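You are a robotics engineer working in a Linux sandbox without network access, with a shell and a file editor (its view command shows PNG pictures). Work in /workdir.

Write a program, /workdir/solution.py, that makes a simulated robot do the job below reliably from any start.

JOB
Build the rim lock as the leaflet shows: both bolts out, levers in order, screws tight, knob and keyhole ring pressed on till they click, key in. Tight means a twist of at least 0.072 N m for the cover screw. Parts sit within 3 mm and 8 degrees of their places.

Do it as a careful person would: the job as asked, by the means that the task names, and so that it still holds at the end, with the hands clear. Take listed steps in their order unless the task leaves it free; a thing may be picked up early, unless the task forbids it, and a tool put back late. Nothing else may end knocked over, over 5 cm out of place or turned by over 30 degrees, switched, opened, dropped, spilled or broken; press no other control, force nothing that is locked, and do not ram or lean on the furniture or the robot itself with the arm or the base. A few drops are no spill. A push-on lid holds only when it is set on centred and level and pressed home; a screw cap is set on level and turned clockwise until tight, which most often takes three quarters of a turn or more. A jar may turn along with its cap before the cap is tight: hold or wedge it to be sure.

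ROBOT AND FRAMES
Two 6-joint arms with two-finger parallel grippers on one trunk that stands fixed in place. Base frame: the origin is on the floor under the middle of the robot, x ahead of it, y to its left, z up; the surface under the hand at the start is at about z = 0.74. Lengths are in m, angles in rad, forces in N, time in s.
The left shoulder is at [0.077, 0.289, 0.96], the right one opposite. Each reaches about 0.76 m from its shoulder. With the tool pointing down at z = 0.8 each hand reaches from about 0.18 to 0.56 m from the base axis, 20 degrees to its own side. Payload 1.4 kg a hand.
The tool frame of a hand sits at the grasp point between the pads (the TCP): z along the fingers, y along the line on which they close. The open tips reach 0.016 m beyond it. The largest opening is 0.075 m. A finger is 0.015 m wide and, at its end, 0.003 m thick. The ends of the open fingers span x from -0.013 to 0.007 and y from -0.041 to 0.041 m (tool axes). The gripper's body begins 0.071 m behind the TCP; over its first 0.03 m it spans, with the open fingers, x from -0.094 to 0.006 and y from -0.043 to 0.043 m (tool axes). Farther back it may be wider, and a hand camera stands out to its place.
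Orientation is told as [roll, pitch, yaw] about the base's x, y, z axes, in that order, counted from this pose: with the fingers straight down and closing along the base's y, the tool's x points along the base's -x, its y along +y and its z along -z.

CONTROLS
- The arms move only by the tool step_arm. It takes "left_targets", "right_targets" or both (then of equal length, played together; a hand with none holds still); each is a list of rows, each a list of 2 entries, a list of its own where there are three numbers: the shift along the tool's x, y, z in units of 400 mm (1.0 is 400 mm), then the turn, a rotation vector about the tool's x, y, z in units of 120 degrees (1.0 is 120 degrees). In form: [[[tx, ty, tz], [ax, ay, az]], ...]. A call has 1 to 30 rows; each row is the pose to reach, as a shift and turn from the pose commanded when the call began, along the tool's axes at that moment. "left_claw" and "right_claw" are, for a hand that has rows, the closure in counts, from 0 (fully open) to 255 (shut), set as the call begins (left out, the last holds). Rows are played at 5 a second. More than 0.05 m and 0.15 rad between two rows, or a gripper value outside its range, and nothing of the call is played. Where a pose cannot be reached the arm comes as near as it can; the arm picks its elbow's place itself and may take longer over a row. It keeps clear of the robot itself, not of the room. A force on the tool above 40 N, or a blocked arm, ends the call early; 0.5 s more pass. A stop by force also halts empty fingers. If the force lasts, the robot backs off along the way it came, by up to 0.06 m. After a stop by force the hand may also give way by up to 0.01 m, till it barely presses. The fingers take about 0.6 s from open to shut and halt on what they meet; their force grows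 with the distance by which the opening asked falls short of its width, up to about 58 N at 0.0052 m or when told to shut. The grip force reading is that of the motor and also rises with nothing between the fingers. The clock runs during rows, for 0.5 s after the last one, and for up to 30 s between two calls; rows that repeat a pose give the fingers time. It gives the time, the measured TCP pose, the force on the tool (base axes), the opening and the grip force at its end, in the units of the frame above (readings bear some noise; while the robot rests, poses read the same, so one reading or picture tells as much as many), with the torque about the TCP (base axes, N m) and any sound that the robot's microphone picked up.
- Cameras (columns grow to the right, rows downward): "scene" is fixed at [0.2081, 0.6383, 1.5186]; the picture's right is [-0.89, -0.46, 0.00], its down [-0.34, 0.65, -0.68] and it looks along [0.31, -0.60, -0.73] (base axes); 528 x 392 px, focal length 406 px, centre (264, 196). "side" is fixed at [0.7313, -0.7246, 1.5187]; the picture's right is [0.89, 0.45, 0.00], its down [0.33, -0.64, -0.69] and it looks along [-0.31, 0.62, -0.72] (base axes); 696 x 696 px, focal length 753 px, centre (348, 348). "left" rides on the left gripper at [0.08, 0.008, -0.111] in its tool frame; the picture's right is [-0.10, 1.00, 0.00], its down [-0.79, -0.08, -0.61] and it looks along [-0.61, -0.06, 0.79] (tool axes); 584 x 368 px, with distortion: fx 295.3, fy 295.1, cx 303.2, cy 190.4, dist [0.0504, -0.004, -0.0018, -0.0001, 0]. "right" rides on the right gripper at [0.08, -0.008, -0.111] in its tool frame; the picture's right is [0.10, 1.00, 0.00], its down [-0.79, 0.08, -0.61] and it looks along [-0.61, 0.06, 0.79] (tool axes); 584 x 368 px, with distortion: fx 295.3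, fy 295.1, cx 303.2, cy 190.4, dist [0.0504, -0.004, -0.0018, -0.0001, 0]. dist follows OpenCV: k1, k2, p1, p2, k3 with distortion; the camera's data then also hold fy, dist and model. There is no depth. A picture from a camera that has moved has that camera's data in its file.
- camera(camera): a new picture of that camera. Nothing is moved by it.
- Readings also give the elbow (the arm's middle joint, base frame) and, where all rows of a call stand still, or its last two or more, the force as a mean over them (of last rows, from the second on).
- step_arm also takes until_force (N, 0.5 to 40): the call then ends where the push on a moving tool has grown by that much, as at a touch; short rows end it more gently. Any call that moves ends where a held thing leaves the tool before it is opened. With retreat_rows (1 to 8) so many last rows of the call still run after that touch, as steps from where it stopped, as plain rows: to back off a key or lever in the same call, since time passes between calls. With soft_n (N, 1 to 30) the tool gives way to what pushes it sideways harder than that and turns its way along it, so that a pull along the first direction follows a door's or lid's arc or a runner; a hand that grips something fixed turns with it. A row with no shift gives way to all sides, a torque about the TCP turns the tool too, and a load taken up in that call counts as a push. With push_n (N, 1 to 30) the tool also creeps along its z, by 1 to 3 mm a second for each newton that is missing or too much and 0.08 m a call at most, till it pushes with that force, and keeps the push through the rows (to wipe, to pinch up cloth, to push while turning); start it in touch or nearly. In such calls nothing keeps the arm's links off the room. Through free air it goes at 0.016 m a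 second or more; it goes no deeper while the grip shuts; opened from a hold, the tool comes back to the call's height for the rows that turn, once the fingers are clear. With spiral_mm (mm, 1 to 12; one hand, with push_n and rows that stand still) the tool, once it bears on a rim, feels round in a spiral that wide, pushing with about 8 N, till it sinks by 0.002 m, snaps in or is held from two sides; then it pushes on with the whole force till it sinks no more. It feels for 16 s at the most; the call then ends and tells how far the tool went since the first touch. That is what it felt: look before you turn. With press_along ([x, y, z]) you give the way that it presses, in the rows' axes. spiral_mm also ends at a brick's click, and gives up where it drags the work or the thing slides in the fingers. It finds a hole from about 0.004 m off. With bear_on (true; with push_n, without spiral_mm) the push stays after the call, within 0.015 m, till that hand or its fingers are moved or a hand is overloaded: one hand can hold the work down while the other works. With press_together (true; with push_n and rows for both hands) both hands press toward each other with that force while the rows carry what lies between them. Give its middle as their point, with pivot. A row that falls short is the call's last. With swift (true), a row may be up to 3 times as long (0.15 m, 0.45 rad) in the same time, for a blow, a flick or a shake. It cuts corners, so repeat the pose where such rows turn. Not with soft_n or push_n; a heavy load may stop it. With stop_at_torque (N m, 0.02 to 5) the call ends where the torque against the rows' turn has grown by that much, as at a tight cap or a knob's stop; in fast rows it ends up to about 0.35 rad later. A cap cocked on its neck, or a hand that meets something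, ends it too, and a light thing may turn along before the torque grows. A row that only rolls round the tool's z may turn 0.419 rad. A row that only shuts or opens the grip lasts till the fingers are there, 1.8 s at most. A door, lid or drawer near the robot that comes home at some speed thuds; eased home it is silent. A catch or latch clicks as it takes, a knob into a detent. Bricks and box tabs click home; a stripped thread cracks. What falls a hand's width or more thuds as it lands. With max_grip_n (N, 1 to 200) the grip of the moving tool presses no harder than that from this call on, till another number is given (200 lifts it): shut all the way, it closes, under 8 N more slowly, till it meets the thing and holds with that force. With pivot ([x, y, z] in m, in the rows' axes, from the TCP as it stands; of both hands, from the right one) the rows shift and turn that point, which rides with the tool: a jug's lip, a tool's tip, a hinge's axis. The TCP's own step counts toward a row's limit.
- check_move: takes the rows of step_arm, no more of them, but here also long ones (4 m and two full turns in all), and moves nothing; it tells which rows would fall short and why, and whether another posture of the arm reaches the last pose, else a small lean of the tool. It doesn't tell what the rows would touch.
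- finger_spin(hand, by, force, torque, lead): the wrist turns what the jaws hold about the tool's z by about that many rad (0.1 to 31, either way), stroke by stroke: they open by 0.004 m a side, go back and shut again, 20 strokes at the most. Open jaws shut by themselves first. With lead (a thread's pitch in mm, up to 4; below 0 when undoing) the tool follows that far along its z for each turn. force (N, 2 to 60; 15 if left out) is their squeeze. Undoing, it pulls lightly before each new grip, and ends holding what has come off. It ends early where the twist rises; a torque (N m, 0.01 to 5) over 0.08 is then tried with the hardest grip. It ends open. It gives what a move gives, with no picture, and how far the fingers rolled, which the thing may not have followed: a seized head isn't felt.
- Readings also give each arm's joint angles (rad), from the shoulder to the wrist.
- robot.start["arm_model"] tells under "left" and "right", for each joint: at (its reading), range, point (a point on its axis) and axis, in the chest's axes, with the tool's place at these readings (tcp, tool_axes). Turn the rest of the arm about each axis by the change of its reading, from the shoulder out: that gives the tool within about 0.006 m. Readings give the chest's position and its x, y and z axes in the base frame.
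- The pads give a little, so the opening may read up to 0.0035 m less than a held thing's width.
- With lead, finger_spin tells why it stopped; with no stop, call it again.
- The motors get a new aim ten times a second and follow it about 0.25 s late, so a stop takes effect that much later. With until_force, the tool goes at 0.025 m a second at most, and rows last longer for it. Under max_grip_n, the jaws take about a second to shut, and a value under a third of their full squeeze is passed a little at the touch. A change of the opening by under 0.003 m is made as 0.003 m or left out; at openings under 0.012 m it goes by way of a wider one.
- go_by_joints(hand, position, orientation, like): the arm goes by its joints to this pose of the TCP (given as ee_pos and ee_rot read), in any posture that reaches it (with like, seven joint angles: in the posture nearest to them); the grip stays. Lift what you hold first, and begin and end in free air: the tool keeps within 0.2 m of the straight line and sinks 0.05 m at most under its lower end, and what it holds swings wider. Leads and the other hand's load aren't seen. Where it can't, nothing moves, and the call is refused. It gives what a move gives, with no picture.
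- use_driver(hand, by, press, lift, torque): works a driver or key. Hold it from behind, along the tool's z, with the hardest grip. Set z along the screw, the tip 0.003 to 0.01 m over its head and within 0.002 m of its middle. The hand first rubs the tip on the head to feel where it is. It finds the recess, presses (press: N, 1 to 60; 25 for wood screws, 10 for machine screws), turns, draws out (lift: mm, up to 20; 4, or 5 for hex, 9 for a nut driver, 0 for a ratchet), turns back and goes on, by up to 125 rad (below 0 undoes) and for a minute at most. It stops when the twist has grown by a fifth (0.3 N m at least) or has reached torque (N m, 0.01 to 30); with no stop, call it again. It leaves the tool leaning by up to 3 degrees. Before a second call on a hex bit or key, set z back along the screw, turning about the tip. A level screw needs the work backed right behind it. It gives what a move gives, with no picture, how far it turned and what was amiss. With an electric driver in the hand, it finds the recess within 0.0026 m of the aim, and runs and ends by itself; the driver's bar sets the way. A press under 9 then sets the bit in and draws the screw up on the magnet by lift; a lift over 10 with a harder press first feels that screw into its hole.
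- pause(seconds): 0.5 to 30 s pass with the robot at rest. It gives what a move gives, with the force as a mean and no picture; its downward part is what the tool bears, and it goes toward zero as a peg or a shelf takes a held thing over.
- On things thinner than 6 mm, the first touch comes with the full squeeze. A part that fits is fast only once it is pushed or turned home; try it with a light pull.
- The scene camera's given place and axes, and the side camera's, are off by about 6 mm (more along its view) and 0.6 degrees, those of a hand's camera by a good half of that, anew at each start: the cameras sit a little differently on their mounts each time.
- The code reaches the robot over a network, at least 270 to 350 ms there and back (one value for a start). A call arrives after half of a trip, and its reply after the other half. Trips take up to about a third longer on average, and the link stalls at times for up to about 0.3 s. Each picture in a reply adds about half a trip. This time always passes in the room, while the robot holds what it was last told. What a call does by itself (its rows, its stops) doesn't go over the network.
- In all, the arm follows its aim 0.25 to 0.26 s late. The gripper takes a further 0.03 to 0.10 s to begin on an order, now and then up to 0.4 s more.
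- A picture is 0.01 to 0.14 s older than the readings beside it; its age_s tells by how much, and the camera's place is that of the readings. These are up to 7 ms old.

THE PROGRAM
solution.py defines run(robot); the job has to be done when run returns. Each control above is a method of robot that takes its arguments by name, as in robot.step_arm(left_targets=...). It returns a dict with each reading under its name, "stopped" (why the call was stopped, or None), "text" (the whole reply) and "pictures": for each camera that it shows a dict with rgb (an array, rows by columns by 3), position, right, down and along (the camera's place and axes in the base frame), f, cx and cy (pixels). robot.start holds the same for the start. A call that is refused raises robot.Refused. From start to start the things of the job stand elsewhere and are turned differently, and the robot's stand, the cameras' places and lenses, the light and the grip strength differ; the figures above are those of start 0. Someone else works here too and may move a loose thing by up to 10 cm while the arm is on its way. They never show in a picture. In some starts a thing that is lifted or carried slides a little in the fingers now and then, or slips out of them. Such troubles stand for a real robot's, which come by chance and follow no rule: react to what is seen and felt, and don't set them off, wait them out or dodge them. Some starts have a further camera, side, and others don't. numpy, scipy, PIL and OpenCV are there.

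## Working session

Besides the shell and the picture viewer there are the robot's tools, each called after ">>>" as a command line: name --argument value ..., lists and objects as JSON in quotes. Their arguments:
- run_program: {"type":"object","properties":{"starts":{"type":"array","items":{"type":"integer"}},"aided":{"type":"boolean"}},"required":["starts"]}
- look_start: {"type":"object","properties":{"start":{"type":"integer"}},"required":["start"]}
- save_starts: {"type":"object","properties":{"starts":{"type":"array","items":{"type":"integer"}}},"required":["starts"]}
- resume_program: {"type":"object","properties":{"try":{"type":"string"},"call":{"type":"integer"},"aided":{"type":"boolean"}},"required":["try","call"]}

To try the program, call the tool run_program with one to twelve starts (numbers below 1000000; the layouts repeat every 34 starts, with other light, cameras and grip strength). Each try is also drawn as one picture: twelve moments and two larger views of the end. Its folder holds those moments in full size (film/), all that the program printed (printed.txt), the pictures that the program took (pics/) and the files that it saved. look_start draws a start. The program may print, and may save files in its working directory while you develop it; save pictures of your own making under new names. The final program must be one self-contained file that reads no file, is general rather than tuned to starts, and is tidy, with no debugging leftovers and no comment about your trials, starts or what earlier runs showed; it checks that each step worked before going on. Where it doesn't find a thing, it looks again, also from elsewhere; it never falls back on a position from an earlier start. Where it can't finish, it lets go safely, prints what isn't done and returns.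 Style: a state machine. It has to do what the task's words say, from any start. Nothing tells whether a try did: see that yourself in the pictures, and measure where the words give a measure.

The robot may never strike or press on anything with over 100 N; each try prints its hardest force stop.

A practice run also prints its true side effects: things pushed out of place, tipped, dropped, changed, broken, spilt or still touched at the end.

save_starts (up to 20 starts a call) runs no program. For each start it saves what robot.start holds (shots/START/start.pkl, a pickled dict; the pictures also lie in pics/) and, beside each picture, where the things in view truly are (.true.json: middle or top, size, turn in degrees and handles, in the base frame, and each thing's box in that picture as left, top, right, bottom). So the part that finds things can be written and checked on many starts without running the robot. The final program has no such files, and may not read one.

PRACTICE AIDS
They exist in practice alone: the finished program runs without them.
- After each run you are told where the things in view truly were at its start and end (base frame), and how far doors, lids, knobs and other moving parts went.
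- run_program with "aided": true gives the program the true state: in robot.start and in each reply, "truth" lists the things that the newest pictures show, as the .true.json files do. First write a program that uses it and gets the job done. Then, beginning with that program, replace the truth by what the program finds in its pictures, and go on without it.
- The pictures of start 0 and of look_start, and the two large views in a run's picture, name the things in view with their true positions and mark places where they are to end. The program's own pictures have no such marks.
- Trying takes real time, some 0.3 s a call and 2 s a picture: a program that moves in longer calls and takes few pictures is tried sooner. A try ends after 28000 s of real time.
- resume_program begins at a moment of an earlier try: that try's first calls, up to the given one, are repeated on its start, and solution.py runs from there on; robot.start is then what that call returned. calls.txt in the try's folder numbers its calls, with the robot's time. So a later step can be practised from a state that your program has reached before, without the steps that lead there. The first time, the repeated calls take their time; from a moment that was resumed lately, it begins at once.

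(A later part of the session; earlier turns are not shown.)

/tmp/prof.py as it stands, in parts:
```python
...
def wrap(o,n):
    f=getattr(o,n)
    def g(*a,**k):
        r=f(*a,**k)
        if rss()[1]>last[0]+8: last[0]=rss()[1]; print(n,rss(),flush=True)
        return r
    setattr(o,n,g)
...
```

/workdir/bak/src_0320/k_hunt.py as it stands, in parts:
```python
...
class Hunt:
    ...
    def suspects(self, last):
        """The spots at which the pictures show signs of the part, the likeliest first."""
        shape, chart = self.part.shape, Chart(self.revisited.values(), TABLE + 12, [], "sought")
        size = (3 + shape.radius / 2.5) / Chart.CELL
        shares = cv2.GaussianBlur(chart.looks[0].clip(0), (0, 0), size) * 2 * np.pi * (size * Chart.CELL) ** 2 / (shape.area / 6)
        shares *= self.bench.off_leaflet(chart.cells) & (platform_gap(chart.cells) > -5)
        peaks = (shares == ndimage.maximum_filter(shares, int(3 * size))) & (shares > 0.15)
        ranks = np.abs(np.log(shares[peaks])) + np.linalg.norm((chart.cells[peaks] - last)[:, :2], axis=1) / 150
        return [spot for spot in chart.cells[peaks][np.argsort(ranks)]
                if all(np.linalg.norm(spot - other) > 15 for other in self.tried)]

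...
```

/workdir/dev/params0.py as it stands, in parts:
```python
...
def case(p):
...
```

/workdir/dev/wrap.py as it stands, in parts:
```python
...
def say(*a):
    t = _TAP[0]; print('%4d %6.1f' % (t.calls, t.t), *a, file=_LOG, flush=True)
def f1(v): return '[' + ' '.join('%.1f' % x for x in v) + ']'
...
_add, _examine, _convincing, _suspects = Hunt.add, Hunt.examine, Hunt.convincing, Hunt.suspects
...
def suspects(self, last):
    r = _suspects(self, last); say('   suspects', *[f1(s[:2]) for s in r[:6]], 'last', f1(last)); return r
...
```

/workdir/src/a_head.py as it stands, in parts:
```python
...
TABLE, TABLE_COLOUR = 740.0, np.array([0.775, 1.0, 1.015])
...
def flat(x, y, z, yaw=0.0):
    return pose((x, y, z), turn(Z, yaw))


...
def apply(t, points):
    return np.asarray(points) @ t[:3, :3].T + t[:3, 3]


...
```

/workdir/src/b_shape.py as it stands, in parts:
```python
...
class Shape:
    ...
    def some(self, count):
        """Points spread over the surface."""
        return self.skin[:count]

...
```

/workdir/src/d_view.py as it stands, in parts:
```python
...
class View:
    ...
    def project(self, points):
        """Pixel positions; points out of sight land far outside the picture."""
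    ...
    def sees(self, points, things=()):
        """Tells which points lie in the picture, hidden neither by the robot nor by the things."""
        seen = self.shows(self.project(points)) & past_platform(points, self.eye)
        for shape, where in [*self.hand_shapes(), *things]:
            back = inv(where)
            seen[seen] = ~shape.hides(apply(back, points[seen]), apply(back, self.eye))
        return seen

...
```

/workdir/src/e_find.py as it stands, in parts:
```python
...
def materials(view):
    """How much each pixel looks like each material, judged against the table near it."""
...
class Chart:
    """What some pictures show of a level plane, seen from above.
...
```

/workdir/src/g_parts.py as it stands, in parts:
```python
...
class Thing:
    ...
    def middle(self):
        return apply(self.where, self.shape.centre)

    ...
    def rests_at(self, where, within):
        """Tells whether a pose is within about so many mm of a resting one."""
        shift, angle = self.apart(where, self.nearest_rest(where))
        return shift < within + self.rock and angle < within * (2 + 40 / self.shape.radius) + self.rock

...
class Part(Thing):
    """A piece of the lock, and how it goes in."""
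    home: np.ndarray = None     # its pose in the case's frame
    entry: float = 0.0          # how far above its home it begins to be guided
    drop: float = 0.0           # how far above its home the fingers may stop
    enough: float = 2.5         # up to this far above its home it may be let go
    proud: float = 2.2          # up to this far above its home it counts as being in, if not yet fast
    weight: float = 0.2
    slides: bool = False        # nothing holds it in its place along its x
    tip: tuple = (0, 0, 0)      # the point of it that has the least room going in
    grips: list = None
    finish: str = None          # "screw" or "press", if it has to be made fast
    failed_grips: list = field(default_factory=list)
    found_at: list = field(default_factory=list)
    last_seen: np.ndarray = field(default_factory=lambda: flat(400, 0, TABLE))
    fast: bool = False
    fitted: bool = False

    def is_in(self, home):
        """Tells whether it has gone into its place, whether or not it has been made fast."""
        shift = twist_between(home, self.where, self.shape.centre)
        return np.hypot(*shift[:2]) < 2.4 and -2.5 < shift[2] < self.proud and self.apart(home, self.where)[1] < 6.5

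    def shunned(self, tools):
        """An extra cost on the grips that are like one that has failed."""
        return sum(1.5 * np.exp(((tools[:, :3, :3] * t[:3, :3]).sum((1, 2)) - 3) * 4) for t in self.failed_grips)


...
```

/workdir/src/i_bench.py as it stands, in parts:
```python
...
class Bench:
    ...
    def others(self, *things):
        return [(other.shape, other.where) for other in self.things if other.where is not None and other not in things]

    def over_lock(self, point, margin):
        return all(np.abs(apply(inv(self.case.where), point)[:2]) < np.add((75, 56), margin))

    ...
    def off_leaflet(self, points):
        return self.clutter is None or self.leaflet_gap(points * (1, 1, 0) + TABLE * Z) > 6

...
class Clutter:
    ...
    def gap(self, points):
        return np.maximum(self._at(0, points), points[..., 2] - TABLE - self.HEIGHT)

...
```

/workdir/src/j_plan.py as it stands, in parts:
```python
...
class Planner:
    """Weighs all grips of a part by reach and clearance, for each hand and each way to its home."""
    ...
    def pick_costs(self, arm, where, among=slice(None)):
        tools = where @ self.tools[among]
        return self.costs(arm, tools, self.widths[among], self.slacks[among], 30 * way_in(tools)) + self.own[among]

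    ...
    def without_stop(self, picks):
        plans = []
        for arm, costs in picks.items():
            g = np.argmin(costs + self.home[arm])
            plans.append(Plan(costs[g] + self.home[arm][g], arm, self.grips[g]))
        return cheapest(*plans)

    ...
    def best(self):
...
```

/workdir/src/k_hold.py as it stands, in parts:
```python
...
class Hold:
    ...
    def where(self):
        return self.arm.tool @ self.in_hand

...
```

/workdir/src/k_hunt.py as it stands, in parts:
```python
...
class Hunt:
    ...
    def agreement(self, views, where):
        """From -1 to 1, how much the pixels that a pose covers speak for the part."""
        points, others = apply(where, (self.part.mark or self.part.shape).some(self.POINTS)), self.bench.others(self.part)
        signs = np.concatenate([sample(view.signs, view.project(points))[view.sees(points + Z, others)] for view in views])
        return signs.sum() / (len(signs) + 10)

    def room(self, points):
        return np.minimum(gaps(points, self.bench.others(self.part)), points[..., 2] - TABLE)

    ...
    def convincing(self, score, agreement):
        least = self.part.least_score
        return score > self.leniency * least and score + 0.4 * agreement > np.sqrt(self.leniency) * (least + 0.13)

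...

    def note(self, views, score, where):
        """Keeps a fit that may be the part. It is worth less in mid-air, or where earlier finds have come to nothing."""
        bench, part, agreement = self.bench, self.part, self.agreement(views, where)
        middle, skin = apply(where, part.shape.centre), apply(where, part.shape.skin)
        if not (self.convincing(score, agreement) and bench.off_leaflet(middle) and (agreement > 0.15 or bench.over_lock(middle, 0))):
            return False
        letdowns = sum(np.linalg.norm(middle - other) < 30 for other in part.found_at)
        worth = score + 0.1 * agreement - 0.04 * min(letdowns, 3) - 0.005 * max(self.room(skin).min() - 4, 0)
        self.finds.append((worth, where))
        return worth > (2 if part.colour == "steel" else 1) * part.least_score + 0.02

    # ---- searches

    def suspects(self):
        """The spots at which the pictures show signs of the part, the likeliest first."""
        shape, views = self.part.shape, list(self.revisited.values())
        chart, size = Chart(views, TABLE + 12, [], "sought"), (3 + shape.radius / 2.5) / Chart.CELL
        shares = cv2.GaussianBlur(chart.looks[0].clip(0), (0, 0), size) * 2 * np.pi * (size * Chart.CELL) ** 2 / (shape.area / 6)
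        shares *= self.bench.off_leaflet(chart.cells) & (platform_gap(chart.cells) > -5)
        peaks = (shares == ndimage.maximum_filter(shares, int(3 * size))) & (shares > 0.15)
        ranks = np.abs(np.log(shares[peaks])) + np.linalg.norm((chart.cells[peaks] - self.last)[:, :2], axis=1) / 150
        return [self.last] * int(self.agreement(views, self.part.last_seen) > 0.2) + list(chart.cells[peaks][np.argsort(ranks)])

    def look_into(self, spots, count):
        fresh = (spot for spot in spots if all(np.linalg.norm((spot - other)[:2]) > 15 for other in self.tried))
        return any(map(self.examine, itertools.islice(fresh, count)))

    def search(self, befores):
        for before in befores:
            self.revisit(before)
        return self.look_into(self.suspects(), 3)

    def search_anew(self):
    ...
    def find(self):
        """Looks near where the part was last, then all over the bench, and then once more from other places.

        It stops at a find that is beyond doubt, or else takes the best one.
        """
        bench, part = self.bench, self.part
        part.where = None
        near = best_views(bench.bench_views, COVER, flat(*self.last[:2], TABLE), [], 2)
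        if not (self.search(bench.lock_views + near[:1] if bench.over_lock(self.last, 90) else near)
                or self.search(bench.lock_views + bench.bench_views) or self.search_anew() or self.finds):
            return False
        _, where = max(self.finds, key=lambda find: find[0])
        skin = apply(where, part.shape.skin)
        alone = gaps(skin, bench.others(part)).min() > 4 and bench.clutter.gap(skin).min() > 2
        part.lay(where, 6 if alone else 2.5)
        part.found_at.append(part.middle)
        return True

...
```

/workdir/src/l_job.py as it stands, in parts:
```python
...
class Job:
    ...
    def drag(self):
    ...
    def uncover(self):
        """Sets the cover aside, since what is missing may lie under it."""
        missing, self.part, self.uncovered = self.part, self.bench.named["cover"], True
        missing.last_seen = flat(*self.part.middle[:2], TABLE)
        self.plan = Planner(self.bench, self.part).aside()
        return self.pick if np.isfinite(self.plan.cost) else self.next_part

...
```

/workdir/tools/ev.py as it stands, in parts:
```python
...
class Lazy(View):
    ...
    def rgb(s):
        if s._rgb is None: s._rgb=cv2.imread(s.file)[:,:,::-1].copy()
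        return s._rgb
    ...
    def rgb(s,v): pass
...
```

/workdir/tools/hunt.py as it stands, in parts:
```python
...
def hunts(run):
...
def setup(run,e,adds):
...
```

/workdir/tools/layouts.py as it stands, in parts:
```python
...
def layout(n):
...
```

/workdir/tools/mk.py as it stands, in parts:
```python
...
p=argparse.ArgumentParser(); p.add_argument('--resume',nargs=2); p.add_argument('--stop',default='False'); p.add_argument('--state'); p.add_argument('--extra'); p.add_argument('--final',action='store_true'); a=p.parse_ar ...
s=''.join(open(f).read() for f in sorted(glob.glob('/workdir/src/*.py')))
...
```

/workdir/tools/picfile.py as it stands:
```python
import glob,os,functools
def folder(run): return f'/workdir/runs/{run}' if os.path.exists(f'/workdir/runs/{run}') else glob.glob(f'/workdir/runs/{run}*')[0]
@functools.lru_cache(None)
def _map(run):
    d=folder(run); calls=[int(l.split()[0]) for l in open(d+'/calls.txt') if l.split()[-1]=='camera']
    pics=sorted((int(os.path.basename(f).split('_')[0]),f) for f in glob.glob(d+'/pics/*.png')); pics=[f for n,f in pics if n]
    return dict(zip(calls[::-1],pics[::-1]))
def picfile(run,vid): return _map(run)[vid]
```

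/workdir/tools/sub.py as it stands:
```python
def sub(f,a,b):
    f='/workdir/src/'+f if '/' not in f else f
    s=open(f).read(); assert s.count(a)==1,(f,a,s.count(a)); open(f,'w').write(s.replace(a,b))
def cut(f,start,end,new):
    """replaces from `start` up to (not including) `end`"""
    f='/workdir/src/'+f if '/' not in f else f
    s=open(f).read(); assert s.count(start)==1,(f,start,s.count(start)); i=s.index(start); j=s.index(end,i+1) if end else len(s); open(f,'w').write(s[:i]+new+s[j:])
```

```bash
cd /workdir && export OMP_NUM_THREADS=1 && sed -n 26,47p dev/wrap.py; sed -n 98,135p dev/wrap.py; cat tools/dryall.py | head -60
```

```text
def look(self):
    v = _look(self); v.vid, v.opening = _TAP[0].calls, self.opening; return v
Arm.look = look
_scene = lambda d: {t.name: w for t, w in d.items()}
_add, _examine, _convincing, _suspects = Hunt.add, Hunt.examine, Hunt.convincing, Hunt.suspects
def add(self, view, before=None):
    pickle.dump(('add', self.part.name, _vid(view), before and _vid(before), before and _scene(before.scene), {t.name: t.where for t in self.bench.things}, _TAP[0].calls), _EV); _EV.flush()
    self.views = getattr(self, 'views', []) + [view.vid]
    return _add(self, view, before)
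def examine(self, spot):
    say('   EXAMINE', f1(spot)); self.fits = []; r = _examine(self, spot)
    pickle.dump(('examine', self.part.name, list(getattr(self, 'views', [])), spot, self.part.where, self.fits, _TAP[0].calls), _EV); _EV.flush()
    say('   fits', ' '.join('%.2f' % s for s, _ in self.fits), 'views', getattr(self, 'views', [])[-8:], '->', r, r and (f1(self.part.middle), 'tumbled' * self.part.tumbled, 'up', np.round(self.part.where[2, :3], 2))); return r
_hfit = Hunt.fit
def hfit(self, views, guess):
    r = _hfit(self, views, guess); self.fits.append(r); return r
def convincing(self, score, agreement):
    say('   CONVINCING', self.part.name, 'score %.2f agreement %.2f' % (score, agreement)); return _convincing(self, score, agreement)
def suspects(self, last):
    r = _suspects(self, last); say('   suspects', *[f1(s[:2]) for s in r[:6]], 'last', f1(last)); return r
Hunt.add, Hunt.examine, Hunt.convincing, Hunt.suspects, Hunt.fit = add, examine, convincing, suspects, hfit
_step = Job.step
Arm.set_opening = set_opening
_cb = colour_balance
def colour_balance(rgb): return np.ones(3, np.float32) if rgb is None else _cb(rgb)
KEEP = ('where', 'tumbled', 'fitted', 'failed_grips', 'fast', 'last_seen')
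def snapshot(job, state):
    b = job.bench; things = b.things
    d = dict(start=dict(_TAP[0].start), state=state.__name__, part=job.part and job.part.name, calls=_TAP[0].calls,
             arms=[{k: v for k, v in vars(a).items() if k not in ('robot', 'linkage', 'reply', 'ground')} for a in b.arms],
             things={t.name: {k: getattr(t, k) for k in KEEP if hasattr(t, k)} for t in things},
             bench={k: v for k, v in vars(b).items() if k in ('rounds',)}, clutter=b.clutter and vars(b.clutter))
    if d['clutter'] and not os.path.exists('clutter.pkl'): pickle.dump({k: v if k == 'low' else np.clip(v, 0, 40).astype(np.int8) for k, v in d['clutter'].items()}, open('clutter.pkl', 'wb'))
    d['clutter'] = bool(d['clutter']); d['job'] = dict(uncovered=job.uncovered, setbacks=job.setbacks)
    d['refs'] = {k: [dict(_rec(v), scene=_scene(v.scene)) for v in getattr(b, k)] for k in ('bench_views', 'lock_views')}
    d['start']['pictures'] = {k: dict(p, rgb=None) for k, p in d['start']['pictures'].items()}
    grip = lambda g: g and vars(g); side = lambda a: a and b.arms.index(a)
    if job.plan: p = job.plan; d['plan'] = (p.cost, side(p.arm), grip(p.grip), p.stop, side(p.taker), grip(p.taker_grip), p.drag)
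    if job.hold: h = job.hold; d['hold'] = (side(h.arm), grip(h.grip), {k: v for k, v in vars(h).items() if k not in ('bench', 'arm', 'part', 'grip')})
    os.makedirs('snap', exist_ok=True); pickle.dump(d, open('snap/%d.pkl' % d['calls'], 'wb'))
    if d['state'] == 'fasten': pickle.dump(d, open('snap/%d.fasten' % d['calls'], 'wb'))
def restore(d, tap):
    tap.start, tap.calls = d['start'], d['calls']; job = Job(tap); b = job.bench
    for a, v in zip(b.arms, d['arms']): vars(a).update(v)
    for t in b.things: vars(t).update(d["things"].get(t.name, {}))
    vars(b).update(d['bench'])
    if d['clutter']: b.clutter = Clutter.__new__(Clutter); vars(b.clutter).update(d['clutter'])
    for a in b.arms:
        if b.clutter: a.ground = b
    vars(job).update(d.get('job', {}))
    for k, recs in d.get('refs', {}).items():
        for r in recs:
            v = View(dict(r['picture'], rgb=cv2.imdecode(r['jpg'], 1)), r['camera']); v.arm = next(a for a in b.arms if a.side == r['side'])
            v.balance = v.arm.balance; v.vid, v.origin, v.opening, v.reading, v.shapes = r['vid'], r['origin'], r['opening'], r['reading'], hand_shapes(r['opening'])
            v.hand = [(s, inv(v.arm.mount) @ w) for s, w in v.shapes]; v.scene = {t: r["scene"].get(t.name) for t in b.things}; getattr(b, k).append(v)
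    b.views = list(b.bench_views)
    job.part = d['part'] and b.named[d['part']]
    grip = lambda g: g and Grip(**{'slack': 8.0, **g}); arm = lambda k: None if k is None else b.arms[k]
    if 'plan' in d: p = d['plan']; job.plan = Plan(p[0], arm(p[1]), grip(p[2]), p[3], arm(p[4]), grip(p[5]), *p[6:])
    if 'hold' in d:
"""dryall.py RUN CALL: plays the built solution.py (made with --resume RUN CALL) against a kinematic stand-in, to catch coding slips"""
import sys,os,pickle,json,cv2,time
RUN_=sys.argv[1]; os.makedirs('/tmp/dry',exist_ok=True); os.chdir('/tmp/dry')
exec(compile(open('/workdir/solution.py').read(),'solution.py','exec'))
pic={s:dict(json.load(open(f'/workdir/runs/{RUN_}/pics/000_{s}.json')),rgb=cv2.imread(f'/workdir/runs/{RUN_}/pics/000_{s}.png')[:,:,::-1].copy()) for s in('left','right')}
class Dry:
    class Refused(Exception): pass
    start=None; P=None; t=0.0
    def init(s):
        if s.P is None: A=_JOB[0].bench.arms; s.P={a.side:a.aim.copy() for a in A}; s.op={a.side:a.opening/1000 for a in A}; s.A={a.side:a for a in A}
    def reply(s,text=''):
        s.init(); r=dict(stopped=None,text=text,time=s.t)
        for k,T in s.P.items():
            a=s.A[k]
            if a.weight: T=a.linkage.tool(a.linkage.joints(T)+a.droop(a.true_pose(T)))
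            r[k+'_ee_pos']=T[:3,3]/1000; r[k+'_ee_rot']=Rotation.from_matrix(T[:3,:3]@HAND_DOWN).as_euler('xyz'); r[k+'_opening']=s.op[k]; r[k+'_wrist_force']=[0,0,0]
        return r
    def step_arm(s,**kw):
        s.init(); f=3 if kw.get('swift') else 1; json.dumps(kw)
        for k in s.P:
            if k+'_targets' in kw:
                T0=s.P[k]; assert len(kw[k+'_targets'])<=30; s.t+=.5+.2*len(kw[k+'_targets'])
                for t,a in kw[k+'_targets']:
                    T=T0@pose(np.array(t)*400,rot(np.radians(np.array(a)*120))); assert np.linalg.norm((T-s.P[k])[:3,3])<50*f and angle_between(T,s.P[k])<8.6*f,(np.linalg.norm((T-s.P[k])[:3,3]),angle_between(T,s.P[k])); s.P[k]=T
            if k+'_claw' in kw:
                j=_JOB[0]; g=j.plan and (j.plan.taker_grip if j.plan.taker is s.A[k] else j.plan.grip)
                s.op[k]=max(.075*(1-kw[k+'_claw']/255),(g.width-.5)/1000 if g and kw[k+'_claw']==255 else 0, 0.008 if j.part and 'screw' in j.part.name and not j.hold else 0)
        return s.reply('heard: snap' if sys._getframe(4).f_code.co_name=='press' else '')
    def go_by_joints(s,**kw): json.dumps(kw); s.init(); s.P[kw['hand']]=s.A[kw['hand']].aim.copy(); return s.reply()
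    def pause(s,**kw): s.t+=.5; return s.reply()
    def camera(s,camera): return dict(pictures={camera:pic[camera]},text='')
    def finger_spin(s,**kw): json.dumps(kw); return s.reply('fingers rolled: 0.3; rose to the torque')
_t=track
def track(match,guess,*a,**k): _t(match,guess,*a,**k); return 0.6,guess
_c=Hunt.convincing; Hunt.convincing=lambda s,a,b:_c(s,a,b) or True
_f=Hold.firm; Hold.firm=property(lambda s:True)
_m=Spinner.measure if 'Spinner' in globals() else None
def measure(s): _m(s); s.n=getattr(s,'n',0)+1; return 3.0 if s.n==1 else 0.5
Spinner.measure=measure
run(Dry())
import resource; print('max RSS MB',resource.getrusage(resource.RUSAGE_SELF).ru_maxrss//1024)
```

```bash
cd /workdir && export OMP_NUM_THREADS=1 && python3 - <<'E'
import sys; sys.path.insert(0,'tools')
from sub import *
sub('dev/wrap.py',"'->', r, r and (f1(self.part.middle), 'tumbled' * self.part.tumbled, 'up', np.round(self.part.where[2, :3], 2))); return r","'->', r, [('%.2f' % w, f1(apply(p, self.part.shape.centre)), np.round(p[2, :3], 2).tolist()) for w, p in self.finds[n:]]); return r")
sub('dev/wrap.py',"self.fits = []; r = _examine","self.fits = []; n = len(self.finds); r = _examine")
sub('dev/wrap.py',"def suspects(self, last):\n    r = _suspects(self, last); say('   suspects', *[f1(s[:2]) for s in r[:6]], 'last', f1(last)); return r","def suspects(self):\n    r = _suspects(self); say('   suspects', *[f1(s[:2]) for s in r[:6]], 'last', f1(self.last)); return r")
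sub('dev/wrap.py',"'fast', 'last_seen')","'fast', 'last_seen', 'found_at')")
sub('dev/wrap.py',"""    for t in b.things: vars(t).update(d["things"].get(t.name, {}))""","""    for t in b.things: vars(t).update({k: v for k, v in d["things"].get(t.name, {}).items() if k != 'last_seen' or np.shape(v) == (4, 4)})""")
E
cat dev/x11.py; python3 tools/mk.py --resume 040_start123 204 && timeout 550 python3 tools/dryall.py 040_start123 | tail -22 | cut -c1-200
```

```text
_sv = Job.survey
def survey(self):
    r = _sv(self)
    for p in self.bench.parts:
        if 'lever' in p.name or 'screw' in p.name or p.name in ('deadbolt', 'latch'): p.fitted = True
    return r
Job.survey = survey
1707934
fit: the latch sits badly in the fingers
fit: the spindle would not go in
fit: the spindle would not go in
fit: the key would not go in
calls 1665 sim 2671 real 151 fitted 17
max RSS MB 305
```

```bash
cd /workdir && export OMP_NUM_THREADS=1 && cat > /tmp/spl.py <<'E'
import sys; sys.path.insert(0,'/workdir/tools')
from snap import *
for n in range(34):
    B=layout(n); out=[]
    for p in B.parts:
        if p.where is not None and p.name=='spindle':
            P=Planner(B,p); pl=P.best(); d=P.without_stop({arm: P.pick_costs(arm, p.where) for arm in B.arms})
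            kind='D%s'%pl.drag[:2].round() if pl.drag is not None else 'H' if pl.taker else 'R' if pl.stop is not None else ''
            t=p.where@pl.grip.tool
            print(n,p.middle.round(),'%s%s %.1f w%.1f tilt %.0f (direct %.1f)'%(pl.arm.side[0],kind,pl.cost,pl.grip.width,np.degrees(np.arccos(-t[2,2])),d.cost),flush=True)
        p.where=B.case.where@p.home
E
timeout 560 python3 /tmp/spl.py
```

```text
0 [667. 173. 771.] l 8.3 w7.7 tilt 45 (direct 8.3)
1 [560. 225. 771.] l 5.9 w8.0 tilt 45 (direct 5.9)
2 [509. 216. 771.] l 4.3 w8.0 tilt 38 (direct 4.3)
3 [419. 213. 771.] r 4.3 w8.0 tilt 38 (direct 4.3)
4 [427. 240. 771.] l 1.8 w8.0 tilt 15 (direct 1.8)
5 [518. 245. 771.] l 5.1 w8.0 tilt 38 (direct 5.1)
6 [462. 158. 771.] r 5.4 w8.0 tilt 38 (direct 5.4)
7 [488. 219. 771.] l 6.0 w8.0 tilt 45 (direct 6.0)
8 [562. 321. 771.] l 2.6 w8.0 tilt 23 (direct 2.6)
9 [499. 259. 771.] l 6.0 w8.0 tilt 45 (direct 6.0)
10 [550. 277. 771.] l 5.9 w8.0 tilt 45 (direct 5.9)
11 [445. 199. 771.] r 6.8 w7.7 tilt 38 (direct 6.8)
12 [653. 149. 771.] lR 9.9 w7.7 tilt 45 (direct inf)
13 [492. 351. 771.] l 2.8 w8.0 tilt 23 (direct 2.8)
14 [510. 275. 771.] l 2.5 w8.0 tilt 23 (direct 2.5)
15 [528. 261. 771.] l 3.9 w8.0 tilt 30 (direct 3.9)
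16 [415. 358. 771.] l 1.4 w8.0 tilt 8 (direct 1.4)
17 [465. 183. 771.] l 5.9 w8.0 tilt 45 (direct 5.9)
18 [610. 125. 771.] lR 10.6 w8.0 tilt 30 (direct inf)
19 [519. 116. 771.] r 4.5 w8.0 tilt 38 (direct 4.5)
20 [439. 274. 771.] l 1.6 w8.0 tilt 15 (direct 1.6)
21 [502. 115. 771.] r 4.4 w8.0 tilt 38 (direct 4.4)
22 [567. 321. 771.] l 4.4 w8.0 tilt 38 (direct 4.4)
23 [579. 248. 771.] l 8.2 w7.7 tilt 45 (direct 8.2)
24 [451. 200. 771.] l 3.1 w8.0 tilt 30 (direct 3.1)
25 [505. 261. 771.] l 2.3 w8.0 tilt 23 (direct 2.3)
26 [610. 128. 771.] r 8.6 w7.7 tilt 60 (direct 8.6)
27 [560. 225. 771.] l 5.8 w8.0 tilt 45 (direct 5.8)
28 [548. 215. 771.] l 8.0 w7.7 tilt 45 (direct 8.0)
29 [453. 415. 771.] lR 7.8 w8.0 tilt 0 (direct 7.9)
30 [617. 223. 771.] l 8.0 w7.7 tilt 45 (direct 8.0)
31 [602. 341. 771.] l 2.4 w8.0 tilt 22 (direct 2.4)
32 [460. 325. 771.] l 0.9 w8.0 tilt 0 (direct 0.9)
33 [566. 232. 771.] l 4.0 w8.0 tilt 30 (direct 4.0)
```

```bash
cd /workdir && grep -n "== fit spindle" -B12 -A22 /tmp/dry/log.txt | head -60 | cut -c1-170
```

```text
575- 851 1208.1     travel right 13.9 s [0.2 -0.4 -0.2][-0.0 0.0 -0.0]
576- 853 1208.6    track v[853] SPINDLE score 0.28 moved [8.0 9.5 0.7][-0.1 -0.9 3.4]
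577- 854 1211.1       ease  [-0.4 0.3 -0.2][-0.0 0.0 0.1]
578- 856 1211.6    track v[856] SPINDLE score 0.25 moved [4.0 -5.5 -0.2][-0.1 -0.6 2.9]
579- 857 1214.5       ease onward [0.8 2.7 0.4][0.2 -0.4 0.0]
580- 858 1217.4       ease onward [0.8 2.7 0.4][0.2 -0.4 0.0]
581- 859 1220.3       ease onward [0.8 2.7 0.4][0.2 -0.4 0.0]
582- 859 1220.3     landed in 3 [0.3 1.2 0.1][0.2 -0.4 0.0] ()
583- 860 1222.4     opening right 0.0 -> 7.5 tool went [0.0 0.0 0.0]
584- 861 1223.7     opening right 0.0 -> 7.5 tool went [0.0 0.0 0.0]
585- 863 1224.2    track v[863] SPINDLE score 0.30 moved [0.2 -0.2 -0.5][0.8 -0.3 0.2]
586- 866 1226.4    track v[866] SPINDLE score 0.30 moved [0.6 -0.2 -0.5][0.7 -0.7 0.6]
587: 866 1226.4 == fit spindle (real 30 s, cpu 33 s, 270 MB)
588- 867 1231.5     travel right 5.1 s [-0.2 0.8 -0.2][-0.0 0.0 0.2]
589- 869 1232.0    track v[869] SPINDLE score 0.29 moved [-0.1 -0.6 -0.5][-0.6 -0.8 0.6]
590- 869 1232.0    track v[869] COVER score 0.13 moved [0.0 1.7 -0.3][-0.1 -0.1 -0.6]
591- 870 1234.3       ease  [-0.1 0.2 -0.2][-0.0 0.0 0.1]
592- 872 1234.8    track v[872] SPINDLE score 0.29 moved [-0.1 -0.6 -0.5][-0.6 -0.8 0.6]
593- 872 1234.8    track v[872] COVER score 0.11 moved [-0.6 1.0 -0.5][-0.2 0.2 1.1]
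594- 873 1240.9      tap [0.0 0.0] rim 33.5 swing 2.0 -> [-4.7 0.0 26.3]
595- 874 1243.4      push -> [-9.5 -1.2 16.8]
596- 875 1245.9      push -> [-14.3 -2.5 7.6]
597- 875 1245.9     FEEL spindle False calls 3 [-14.3 -2.5 7.6][-0.1 0.9 0.1]
598- 876 1248.6       ease  [-0.1 0.2 -0.2][-0.0 0.0 0.1]
599- 878 1249.1    track v[878] SPINDLE score 0.29 moved [-0.1 -0.6 -0.5][-0.6 -0.8 0.6]
600- 878 1249.1    track v[878] COVER score 0.11 moved [-0.6 1.0 -0.5][-0.2 0.2 1.1]
601- 879 1255.2      tap [-1.5 0.0] rim 33.5 swing 2.0 -> [-6.2 0.0 26.3]
602- 880 1257.7      push -> [-10.9 -1.2 16.8]
603- 881 1260.2      push -> [-15.7 -2.5 7.6]
604- 881 1260.2     FEEL spindle False calls 3 [-15.7 -2.5 7.6][-0.1 0.9 0.1]
605- 882 1262.9       ease  [-0.1 0.2 -0.2][-0.0 0.0 0.1]
606- 884 1263.4    track v[884] SPINDLE score 0.29 moved [-0.1 -0.6 -0.5][-0.6 -0.8 0.6]
607- 884 1263.4    track v[884] COVER score 0.11 moved [-0.6 1.0 -0.5][-0.2 0.2 1.1]
608- 885 1269.5      tap [-1.5 0.0] rim 33.5 swing 2.0 -> [-6.2 0.0 26.3]
609- 886 1272.0      push -> [-10.9 -1.2 16.8]
--
728-1092 1630.7     opening right 23.2 -> 23.2 tool went [0.0 0.0 0.0]
729-1093 1635.0     travel right 4.3 s [-0.1 -0.3 -0.2][-0.0 0.0 -0.0]
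730-1095 1635.5    track v[1095] SPINDLE score 0.44 moved [9.5 -4.9 -5.2][-2.5 -0.6 1.9]
731-1096 1638.0       ease  [-0.1 0.2 -0.2][-0.0 0.0 0.1]
732-1098 1638.5    track v[1098] SPINDLE score 0.32 moved [-2.2 -6.0 1.2][2.5 1.0 1.7]
733-1099 1641.4       ease onward [3.3 -0.7 0.8][-0.0 -0.4 0.1]
734-1100 1644.3       ease onward [3.3 -0.7 0.8][-0.0 -0.4 0.1]
735-1100 1644.3     landed in 2 [2.0 -0.4 0.5][-0.0 -0.4 0.1] ()
736-1101 1646.4     opening right 0.0 -> 7.2 tool went [0.0 0.0 0.0]
737-1102 1647.7     opening right 0.0 -> 7.2 tool went [0.0 0.0 0.0]
738-1104 1648.2    track v[1104] SPINDLE score 0.32 moved [0.4 1.2 -1.7][3.3 0.9 1.4]
739-1107 1650.4    track v[1107] SPINDLE score 0.32 moved [0.4 1.2 -1.7][3.3 0.9 1.4]
740:1107 1650.4 == fit spindle (real 76 s, cpu 79 s, 304 MB)
741-1108 1656.5     travel right 6.1 s [-0.2 0.8 -0.0][0.0 0.0 0.1]
742-1110 1657.0    track v[1110] SPINDLE score 0.32 moved [-0.1 2.1 0.4][3.7 0.0 0.2]
743-1110 1657.0    track v[1110] COVER score 0.02 moved [0.7 0.5 0.1][-0.0 -0.0 0.2]
744-1111 1659.3       ease  [-0.1 0.2 -0.0][0.0 0.0 0.0]
745-1113 1659.8    track v[1113] SPINDLE score 0.32 moved [-0.1 2.1 0.4][3.7 0.0 0.2]
746-1113 1659.8    track v[1113] COVER score 0.06 moved [1.8 5.5 1.9][-0.1 -0.1 1.3]
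747-1114 1665.9      tap [0.0 0.0] rim 33.5 swing 2.0 -> [-1.3 -2.2 27.3]
748-1115 1668.4      push -> [-2.3 -4.1 17.3]
749-1116 1670.9      push -> [-3.3 -6.0 7.2]
750-1116 1670.9     FEEL spindle False calls 3 [-3.3 -6.0 7.2][-0.8 0.4 0.3]
751-1117 1673.6       ease  [-0.1 0.2 -0.0][0.0 0.0 0.0]
```

```bash
cd /workdir && export OMP_NUM_THREADS=1 && sed "s/p.name in ('deadbolt', 'latch')/p.name == 'deadbolt'/" dev/x11.py > dev/x12.py && python3 tools/mk.py --resume 048_start137 311 --stop "job.bench.named['spindle'].fitted or time.time()-_T0>900"
```

```text
2078183
```

>>> resume_program --try "048_start137" --call 311

```text
start 137: the program ran to its end; ended at 1273 s after 189 calls; force stops 0; side effects: none; picture: runs/049_start137/film.png
truly, at the start (base frame, m): brass deadbolt middle [0.278, -0.04, 0.749], turned -103.0 degrees; red lock lever middle [0.562, 0.1, 0.755], turned -90.0 degrees; yellow lock lever middle [0.388, 0.101, 0.755], turned -90.0 degrees; green lock lever middle [0.62, 0.1, 0.755], turned -90.0 degrees; blue lock lever middle [0.504, 0.1, 0.755], turned -90.0 degrees; white lock lever middle [0.446, 0.1, 0.755], turned -90.0 degrees; bevelled brass bolt middle [0.332, -0.354, 0.748], turned 124.0 degrees; latch spring middle [0.624, -0.333, 0.746], turned -140.0 degrees; brass follower middle [0.282, -0.243, 0.749], turned -103.0 degrees; black lock cover middle [0.509, -0.34, 0.761], turned 120.0 degrees; square spindle middle [0.56, 0.225, 0.771], turned -90.0 degrees; brass knob rose middle [0.29, 0.127, 0.744], turned -21.0 degrees; long bit key middle [0.584, 0.009, 0.743], turned -172.0 degrees; cover screw middle [0.666, -0.105, 0.744], turned -72.0 degrees; cover screw middle [0.618, 0.269, 0.744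], turned 100.0 degrees; white china knob middle [0.456, 0.336, 0.764], turned 130.0 degrees
truly, at the end (base frame, m): brass deadbolt middle [0.278, -0.04, 0.749], turned -103.0 degrees; red lock lever middle [0.562, 0.1, 0.755], turned -90.0 degrees; yellow lock lever middle [0.388, 0.101, 0.755], turned -90.0 degrees; green lock lever middle [0.62, 0.1, 0.755], turned -90.0 degrees; blue lock lever middle [0.504, 0.1, 0.755], turned -90.0 degrees; white lock lever middle [0.446, 0.1, 0.755], turned -90.0 degrees; bevelled brass bolt middle [0.332, -0.354, 0.748], turned 124.0 degrees; latch spring middle [0.504, -0.06, 0.758], turned -91.0 degrees; brass follower middle [0.494, -0.144, 0.761], turned -91.0 degrees; black lock cover middle [0.465, -0.1, 0.778], turned -90.0 degrees; square spindle middle [0.327, -0.012, 0.767], turned -147.0 degrees; brass knob rose middle [0.29, 0.127, 0.744], turned -21.0 degrees; long bit key middle [0.584, 0.009, 0.743], turned -172.0 degrees; cover screw middle [0.666, -0.105, 0.744], turned -72.0 degrees; cover screw middle [0.618, 0.269, 0.744], turned 100.0 degrees; white china knob middle [0.456, 0.336, 0.764], turned 130.0 degrees
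calls 500 sim 1272 real 333 fitted 12
```

```bash
cd /workdir && grep -v "travel\|opening" runs/049_start137/log.txt | cut -c1-250 | head -70; cat runs/049_start137/printed.txt | head -30
```

```text
 311    0.0 == find spindle (real 1 s, cpu 2 s, 229 MB)
 315  830.1    track v[315] COVER score 0.54 moved [1.0 0.2 0.3][-0.1 0.4 -0.0]
 318  836.6    track v[318] COVER score 0.62 moved [1.1 0.7 0.0][0.2 -0.3 -0.1]
 322  849.7    suspects [310.0 29.7] [492.0 137.7] [232.0 35.7] last [323.7 -9.2 767.0]
 322  849.7    EXAMINE [310.0 29.7 752.0]
 331  874.9    CONVINCING spindle score 0.10 agreement -0.42
 331  874.9    fits 0.10 0.12 0.10 0.13 0.01 0.01 0.18 0.17 0.10 0.07 0.10 0.10 0.07 views [315, 318, 322, 328, 331] -> False []
 331  874.9    EXAMINE [492.0 137.7 752.0]
 338  898.2    CONVINCING spindle score 0.22 agreement 0.01
 338  898.2    fits 0.18 0.15 0.17 0.19 0.23 0.12 0.22 0.22 0.18 0.19 0.19 0.19 0.19 views [315, 318, 322, 328, 331, 335, 338] -> False []
 338  898.2    EXAMINE [232.0 35.7 752.0]
 344  914.1    CONVINCING spindle score 0.07 agreement 0.94
 344  914.1    fits 0.07 0.06 0.07 0.04 0.05 0.06 0.06 0.06 0.07 0.11 0.19 0.20 0.11 views [318, 322, 328, 331, 335, 338, 341, 344] -> False []
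 407 1057.4    suspects [438.0 130.0] [382.0 98.0] [494.0 134.0] [290.0 146.0] [518.0 -254.0] [554.0 132.0] last [323.7 -9.2 767.0]
 407 1057.4    EXAMINE [438.0 130.0 752.0]
 413 1068.0    CONVINCING spindle score 0.28 agreement -0.02
 413 1068.0    fits 0.22 0.23 0.28 0.24 0.22 0.26 0.19 0.18 0.21 0.14 0.15 0.12 0.13 views [391, 394, 398, 401, 404, 407, 410, 413] -> False []
 413 1068.0    EXAMINE [382.0 98.0 752.0]
 419 1081.6    CONVINCING spindle score 0.26 agreement 0.24
 419 1081.6    fits 0.26 0.24 0.20 0.22 0.19 0.21 0.21 0.22 0.25 0.18 0.20 0.21 0.18 views [398, 401, 404, 407, 410, 413, 416, 419] -> False [('0.28', '[383.0 105.6 777.2]', [-0.46, 0.62, 0.63])]
 419 1081.6    EXAMINE [290.0 146.0 752.0]
 425 1097.0    CONVINCING spindle score 0.30 agreement -0.27
 425 1097.0    fits 0.27 0.24 0.20 0.29 0.30 0.30 0.23 0.24 0.28 0.17 0.16 0.10 0.16 views [404, 407, 410, 413, 416, 419, 422, 425] -> False []
 493 1252.9    EXAMINE [232.0 -530.2 767.2]
 500 1272.1    CONVINCING spindle score 0.34 agreement 0.82
 500 1272.1    fits 0.34 0.25 0.24 0.29 0.27 0.34 0.35 0.35 0.34 0.21 0.16 0.16 0.21 views [477, 480, 483, 486, 489, 493, 497, 500] -> True [('0.42', '[232.0 -581.2 748.1]', [0.98, -0.09, 0.16])]
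calls 500 sim 1272 real 333 fitted 12
```

```bash
cd /workdir && export OMP_NUM_THREADS=1 && cat > /tmp/h.py <<'E'
import sys; sys.path.insert(0,'/workdir/tools')
from hunt import *
run='049_start137'
e,adds=hunts(run)[3]
B,H=setup(run,e,adds)
p=H.part; W=flat(323.7,-9.2,740); ims=[]
for v in list(H.revisited.values())+H.fresh:
    pts=apply(W,p.shape.some(300)); s=v.sees(pts+Z,B.others(p))
    if s.mean()>0.2:
        print(v.vid,s.mean().round(2),round(H.agreement([v],W),2))
        u=v.project(apply(W,p.shape.centre)); h=45; a=np.clip(u-h,0,[570,355]).astype(int); b=(u+h).astype(int)
        f=lambda im:cv2.resize(im[a[1]:b[1],a[0]:b[0]],(200,200))
        ims.append(np.vstack([f(v.rgb[:,:,::-1]),cv2.cvtColor(f((v.materials['sought']*255).astype(np.uint8)),cv2.COLOR_GRAY2BGR)]))
cv2.imwrite('/tmp/a.png',np.hstack(ims[:8]))
E
rm -f /tmp/a.png; timeout 300 python3 /tmp/h.py
```

```text
315 1.0 -0.85
318 0.53 -0.68
322 1.0 -0.65
354 0.28 0.17
376 1.0 -0.43
382 0.54 -0.93
328 1.0 -0.76
331 1.0 -0.59
344 0.55 -0.76
```

View /tmp/a.png

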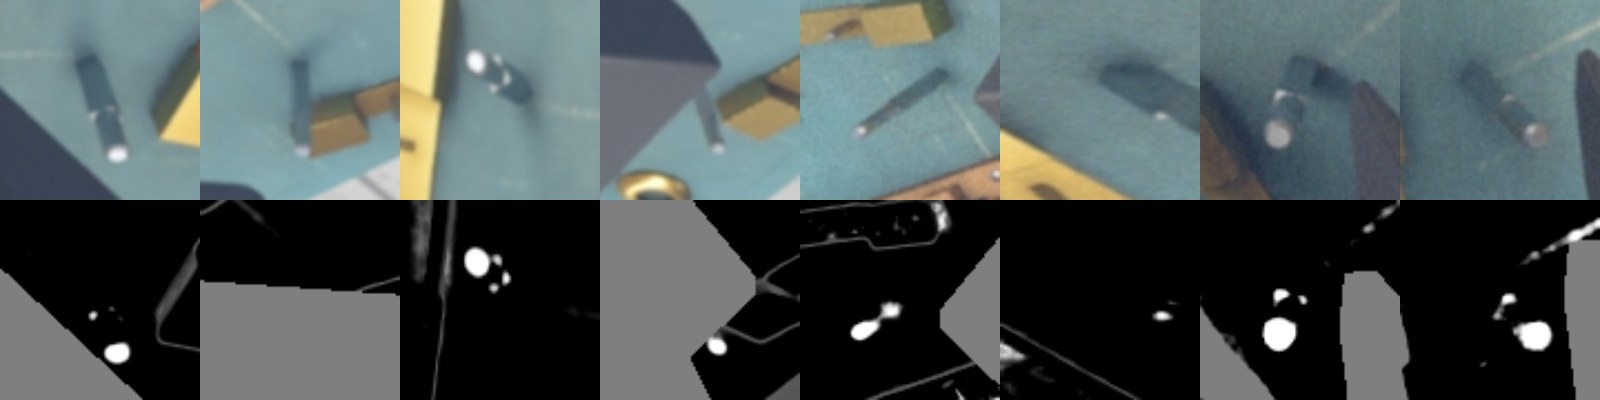

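```bash
cd /workdir && export OMP_NUM_THREADS=1 && python3 - <<'E'
import sys; sys.path.insert(0,'tools')
from sub import *
cut('k_hunt.py',"    def note(self, views, score, where):","    # ---- searches",'''    def note(self, views, score, where):
        """Keeps a fit that may be the part. It is worth less in mid-air, in clutter, or where finds have come to nothing."""
        bench, part = self.bench, self.part
        middle, skin = apply(where, part.shape.centre), apply(where, part.shape.skin)
        letdowns = sum(np.linalg.norm(middle - other) < 30 for other in part.found_at)
        unmoved = not letdowns and np.linalg.norm(middle - self.last) < 8 and part.rests_at(part.last_seen, 2)
        agreement = 1.0 if unmoved else self.agreement(views, where)    # steel may mirror the table
        if not (self.convincing(score, agreement) and bench.off_leaflet(middle) and (agreement > 0.15 or bench.over_lock(middle, 0))):
            return False
        worth = (score + 0.1 * agreement + 0.15 * unmoved - 0.04 * min(letdowns, 3)
                 - 0.005 * max(self.room(skin).min() - 4, 0) - 0.12 * (bench.clutter.gap(skin) < 3).mean())
        self.finds.append((worth, where))
        return worth > (2 if part.colour == "steel" else 1) * part.least_score + 0.02

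''')
sub('k_hunt.py',"""        shape, views = self.part.shape, list(self.revisited.values())
        chart, size = Chart(views, TABLE + 12, [], "sought"), (3 + shape.radius / 2.5) / Chart.CELL
""","""        shape, chart = self.part.shape, Chart(self.revisited.values(), TABLE + 12, [], "sought")
        size = (3 + shape.radius / 2.5) / Chart.CELL
""")
sub('k_hunt.py',"        return [self.last] * int(self.agreement(views, self.part.last_seen) > 0.2) + list(chart.cells[peaks][np.argsort(ranks)])\n","        return chart.cells[peaks][np.argsort(ranks)]\n")
sub('k_hunt.py',"""        return self.look_into(self.suspects(), 3)
""","""        return self.look_into(self.suspects(), 3)
""")
sub('k_hunt.py',"""        if not (self.search(bench.lock_views + near[:1] if bench.over_lock(self.last, 90) else near)
""","""        if not (part.colour == "steel" and part.rests_at(part.last_seen, 2) and self.look_into([self.last], 1)
                or self.search(bench.lock_views + near[:1] if bench.over_lock(self.last, 90) else near)
""")
sub('k_hunt.py','"""Looks near where the part was last, then all over','"""Looks where the part was last and near there, then all over')
sub('g_parts.py',"lambda: flat(400, 0, TABLE))","lambda: flat(400, 0, TABLE + 100))")
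sub('l_job.py',"flat(*self.part.middle[:2], TABLE)","self.part.where")
E
sed -n '/def examine/,/def note/p' src/k_hunt.py; sed -n '/^def best_views/,/^def fit_lying/p' src/e_find.py | head -8
```

```text
    def examine(self, spot):
        """Takes a close look at a spot, and tells whether the part is there beyond doubt."""
        bench, part = self.bench, self.part
        self.tried.append(spot)
        close = [self.add(bench.register(view) if bench.over_lock(spot, 70) else view) for view in bench.look_twice(spot)]
        if not close:
            return False
        if bench.over_lock(spot, 40):
            close += map(self.revisit, bench.lock_views)
        views = list(dict.fromkeys(close + best_views(list(self.revisited.values()), part.shape, pose(spot), [], 2)))
        home, guesses = bench.case.where @ part.home, self.rough_poses(views, spot)
        guesses += [home] if bench.over_lock(spot, 0) else [part.nearest_rest(guess) for guess in guesses[:1] + guesses[-3:]]
        guesses += [part.last_seen] * int(np.linalg.norm(spot - self.last) < 30)
        fits = [self.fit(close, guess) for guess in guesses]
        fits = [(0 if self.is_decoy(score, where) else score, where) for score, where in fits]
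        merits = ([score + 0.06 * (part.rests_at(where, 3) or part.apart(where, home)[0] < 3) for score, where in fits]
                  + 0.2 * self.likelihood(views, np.array([where for _, where in fits])))
        return self.note(views, *fits[merits.argmax()])

    def note(self, views, score, where):
def best_views(views, shape, where, known, count):
    """The pictures that show most of a shape, and show it largest."""
    points = apply(where, shape.some(40))
    worth = [view.sees(points, known).mean() ** 2 * view.eye[2] / np.linalg.norm(view.eye - points.mean(0)) ** 2
             for view in views]
    return [views[k] for k in np.argsort(worth)[::-1][:count] if worth[k] > 0.3 * max(worth)]
```

```bash
cd /workdir && export OMP_NUM_THREADS=1 && python3 tools/mk.py --resume 048_start137 311 --stop "job.bench.named['spindle'].fitted or time.time()-_T0>300"
```

```text
2078455
```

>>> resume_program --try "048_start137" --call 311

```text
start 137: the program ran to its end; ended at 939 s after 47 calls; force stops 0; side effects: none; picture: runs/050_start137/film.png
truly, at the start (base frame, m): brass deadbolt middle [0.278, -0.04, 0.749], turned -103.0 degrees; red lock lever middle [0.562, 0.1, 0.755], turned -90.0 degrees; yellow lock lever middle [0.388, 0.101, 0.755], turned -90.0 degrees; green lock lever middle [0.62, 0.1, 0.755], turned -90.0 degrees; blue lock lever middle [0.504, 0.1, 0.755], turned -90.0 degrees; white lock lever middle [0.446, 0.1, 0.755], turned -90.0 degrees; bevelled brass bolt middle [0.332, -0.354, 0.748], turned 124.0 degrees; latch spring middle [0.624, -0.333, 0.746], turned -140.0 degrees; brass follower middle [0.282, -0.243, 0.749], turned -103.0 degrees; black lock cover middle [0.509, -0.34, 0.761],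 turned 120.0 degrees; square spindle middle [0.56, 0.225, 0.771], turned -90.0 degrees; brass knob rose middle [0.29, 0.127, 0.744], turned -21.0 degrees; long bit key middle [0.584, 0.009, 0.743], turned -172.0 degrees; cover screw middle [0.666, -0.105, 0.744], turned -72.0 degrees; cover screw middle [0.618, 0.269, 0.744], turned 100.0 degrees; white china knob middle [0.456, 0.336, 0.764], turned 130.0 degrees
truly, at the end (base frame, m): brass deadbolt middle [0.278, -0.04, 0.749], turned -103.0 degrees; red lock lever middle [0.562, 0.1, 0.755], turned -90.0 degrees; yellow lock lever middle [0.388, 0.101, 0.755], turned -90.0 degrees; green lock lever middle [0.62, 0.1, 0.755], turned -90.0 degrees; blue lock lever middle [0.504, 0.1, 0.755], turned -90.0 degrees; white lock lever middle [0.446, 0.1, 0.755], turned -90.0 degrees; bevelled brass bolt middle [0.332, -0.354, 0.748], turned 124.0 degrees; brass follower middle [0.494, -0.143, 0.761], turned -88.0 degrees; black lock cover middle [0.465, -0.1, 0.778], turned -90.0 degrees; square spindle middle [0.483, -0.144, 0.779], turned -88.0 degrees; brass knob rose middle [0.29, 0.127, 0.744], turned -21.0 degrees; long bit key middle [0.584, 0.009, 0.743], turned -172.0 degrees; cover screw middle [0.666, -0.105, 0.744], turned -72.0 degrees; cover screw middle [0.618, 0.269, 0.744], turned 100.0 degrees; white china knob middle [0.456, 0.336, 0.764], turned 130.0 degrees; brass keyhole ring middle [0.583, -0.088, 0.744], turned 85.0 degrees
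calls 358 sim 938 real 137 fitted 13
```

```bash
cd /workdir && grep -v "travel\|opening" runs/050_start137/log.txt | cut -c1-250 | head -40; python3 tools/mk.py --extra dev/x12.py --stop "job.bench.named['spindle'].fitted or time.time()-_T0>1800"
```

```text
 311    0.0 == find spindle (real 1 s, cpu 2 s, 229 MB)
 311    0.0    EXAMINE [323.7 -9.2 767.0]
 321  849.7    CONVINCING spindle score 0.31 agreement 1.00
 321  849.7    fits 0.19 0.22 0.26 0.22 0.21 0.12 0.25 0.25 0.19 0.17 0.15 0.17 0.17 0.31 views [318, 321] -> True [('0.56', '[322.1 -7.2 767.3]', [0.0, 0.01, 1.0])]
 321  849.7 == choose spindle (real 22 s, cpu 5 s, 231 MB)
 321  849.7    plan right cost 0.8 width 8 at [322.1 -7.2 767.0] tilt 0° direct
 321  849.7 == pick spindle (real 22 s, cpu 6 s, 232 MB)
 327  871.6    track v[327] SPINDLE score 0.40 moved [2.0 0.8 0.1][0.1 0.1 -0.7]
 328  875.1       ease  [-0.2 0.1 -0.7][0.1 0.1 0.0]
 330  876.7    track v[330] SPINDLE score 0.36 moved [0.6 0.4 0.1][0.1 -0.1 -3.1]
 331  880.6       ease onward [-0.7 -0.9 -0.2][-0.0 -0.1 -0.1]
 331  880.6     landed in 1 [-0.7 -0.9 -0.2][-0.0 -0.1 -0.1] ()
 335  887.3    track v[335] SPINDLE score 0.28 moved [2.2 1.6 2.4][2.5 -2.5 -4.2]
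 338  891.4    track v[338] SPINDLE score 0.34 moved [-0.5 -0.6 -0.5][-1.6 2.0 0.0]
 338  891.4 == fit spindle (real 54 s, cpu 6 s, 232 MB)
 341  898.9    track v[341] SPINDLE score 0.39 moved [0.1 -0.1 -0.0][-0.6 -0.2 0.2]
 341  898.9    track v[341] COVER score 0.57 moved [1.1 0.6 -0.1][-0.1 -0.4 0.2]
 342  902.4       ease  [0.3 -0.6 1.3][-0.0 -0.2 -0.1]
 344  903.8    track v[344] SPINDLE score 0.31 moved [0.1 -0.2 -0.1][-0.9 -0.2 -0.0]
 344  903.8    track v[344] COVER score 0.55 moved [1.1 0.6 -0.2][-0.1 -0.4 0.1]
 345  910.9      tap [0.0 0.0] rim 33.5 swing 2.0 -> [-0.4 0.6 28.9]
 346  913.8      push -> [-2.2 1.1 19.2]
 347  916.7      push -> [-1.4 1.7 12.5]
 348  919.5      push -> [-0.8 1.0 12.2]
 348  919.5     FEEL spindle True calls 4 [-0.8 1.0 12.2][0.1 -0.3 -0.4]
 351  925.0 == fasten spindle (real 128 s, cpu 7 s, 232 MB)
 351  925.0 == check spindle (real 128 s, cpu 7 s, 232 MB)
 355  931.4    track v[355] COVER score 0.58 moved [0.5 0.3 -0.2][-0.1 0.1 -0.0]
 358  937.9    track v[358] COVER score 0.59 moved [0.8 0.1 -0.3][0.3 -0.3 -0.4]
 358  937.9    track v[355, 358] SPINDLE score 0.42 moved [0.4 -0.4 -0.2][-1.4 -0.7 0.0]
 358  937.9    CONVINCING spindle score 0.42 agreement 0.36
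159058
```

```bash
cd /workdir && export OMP_NUM_THREADS=1 && python3 tools/mk.py --stop "time.time()-_T0>10000" && python3 -m pyflakes solution.py 2>/dev/null | head; cp -r src bak/src_0350
```

```text
158813
```

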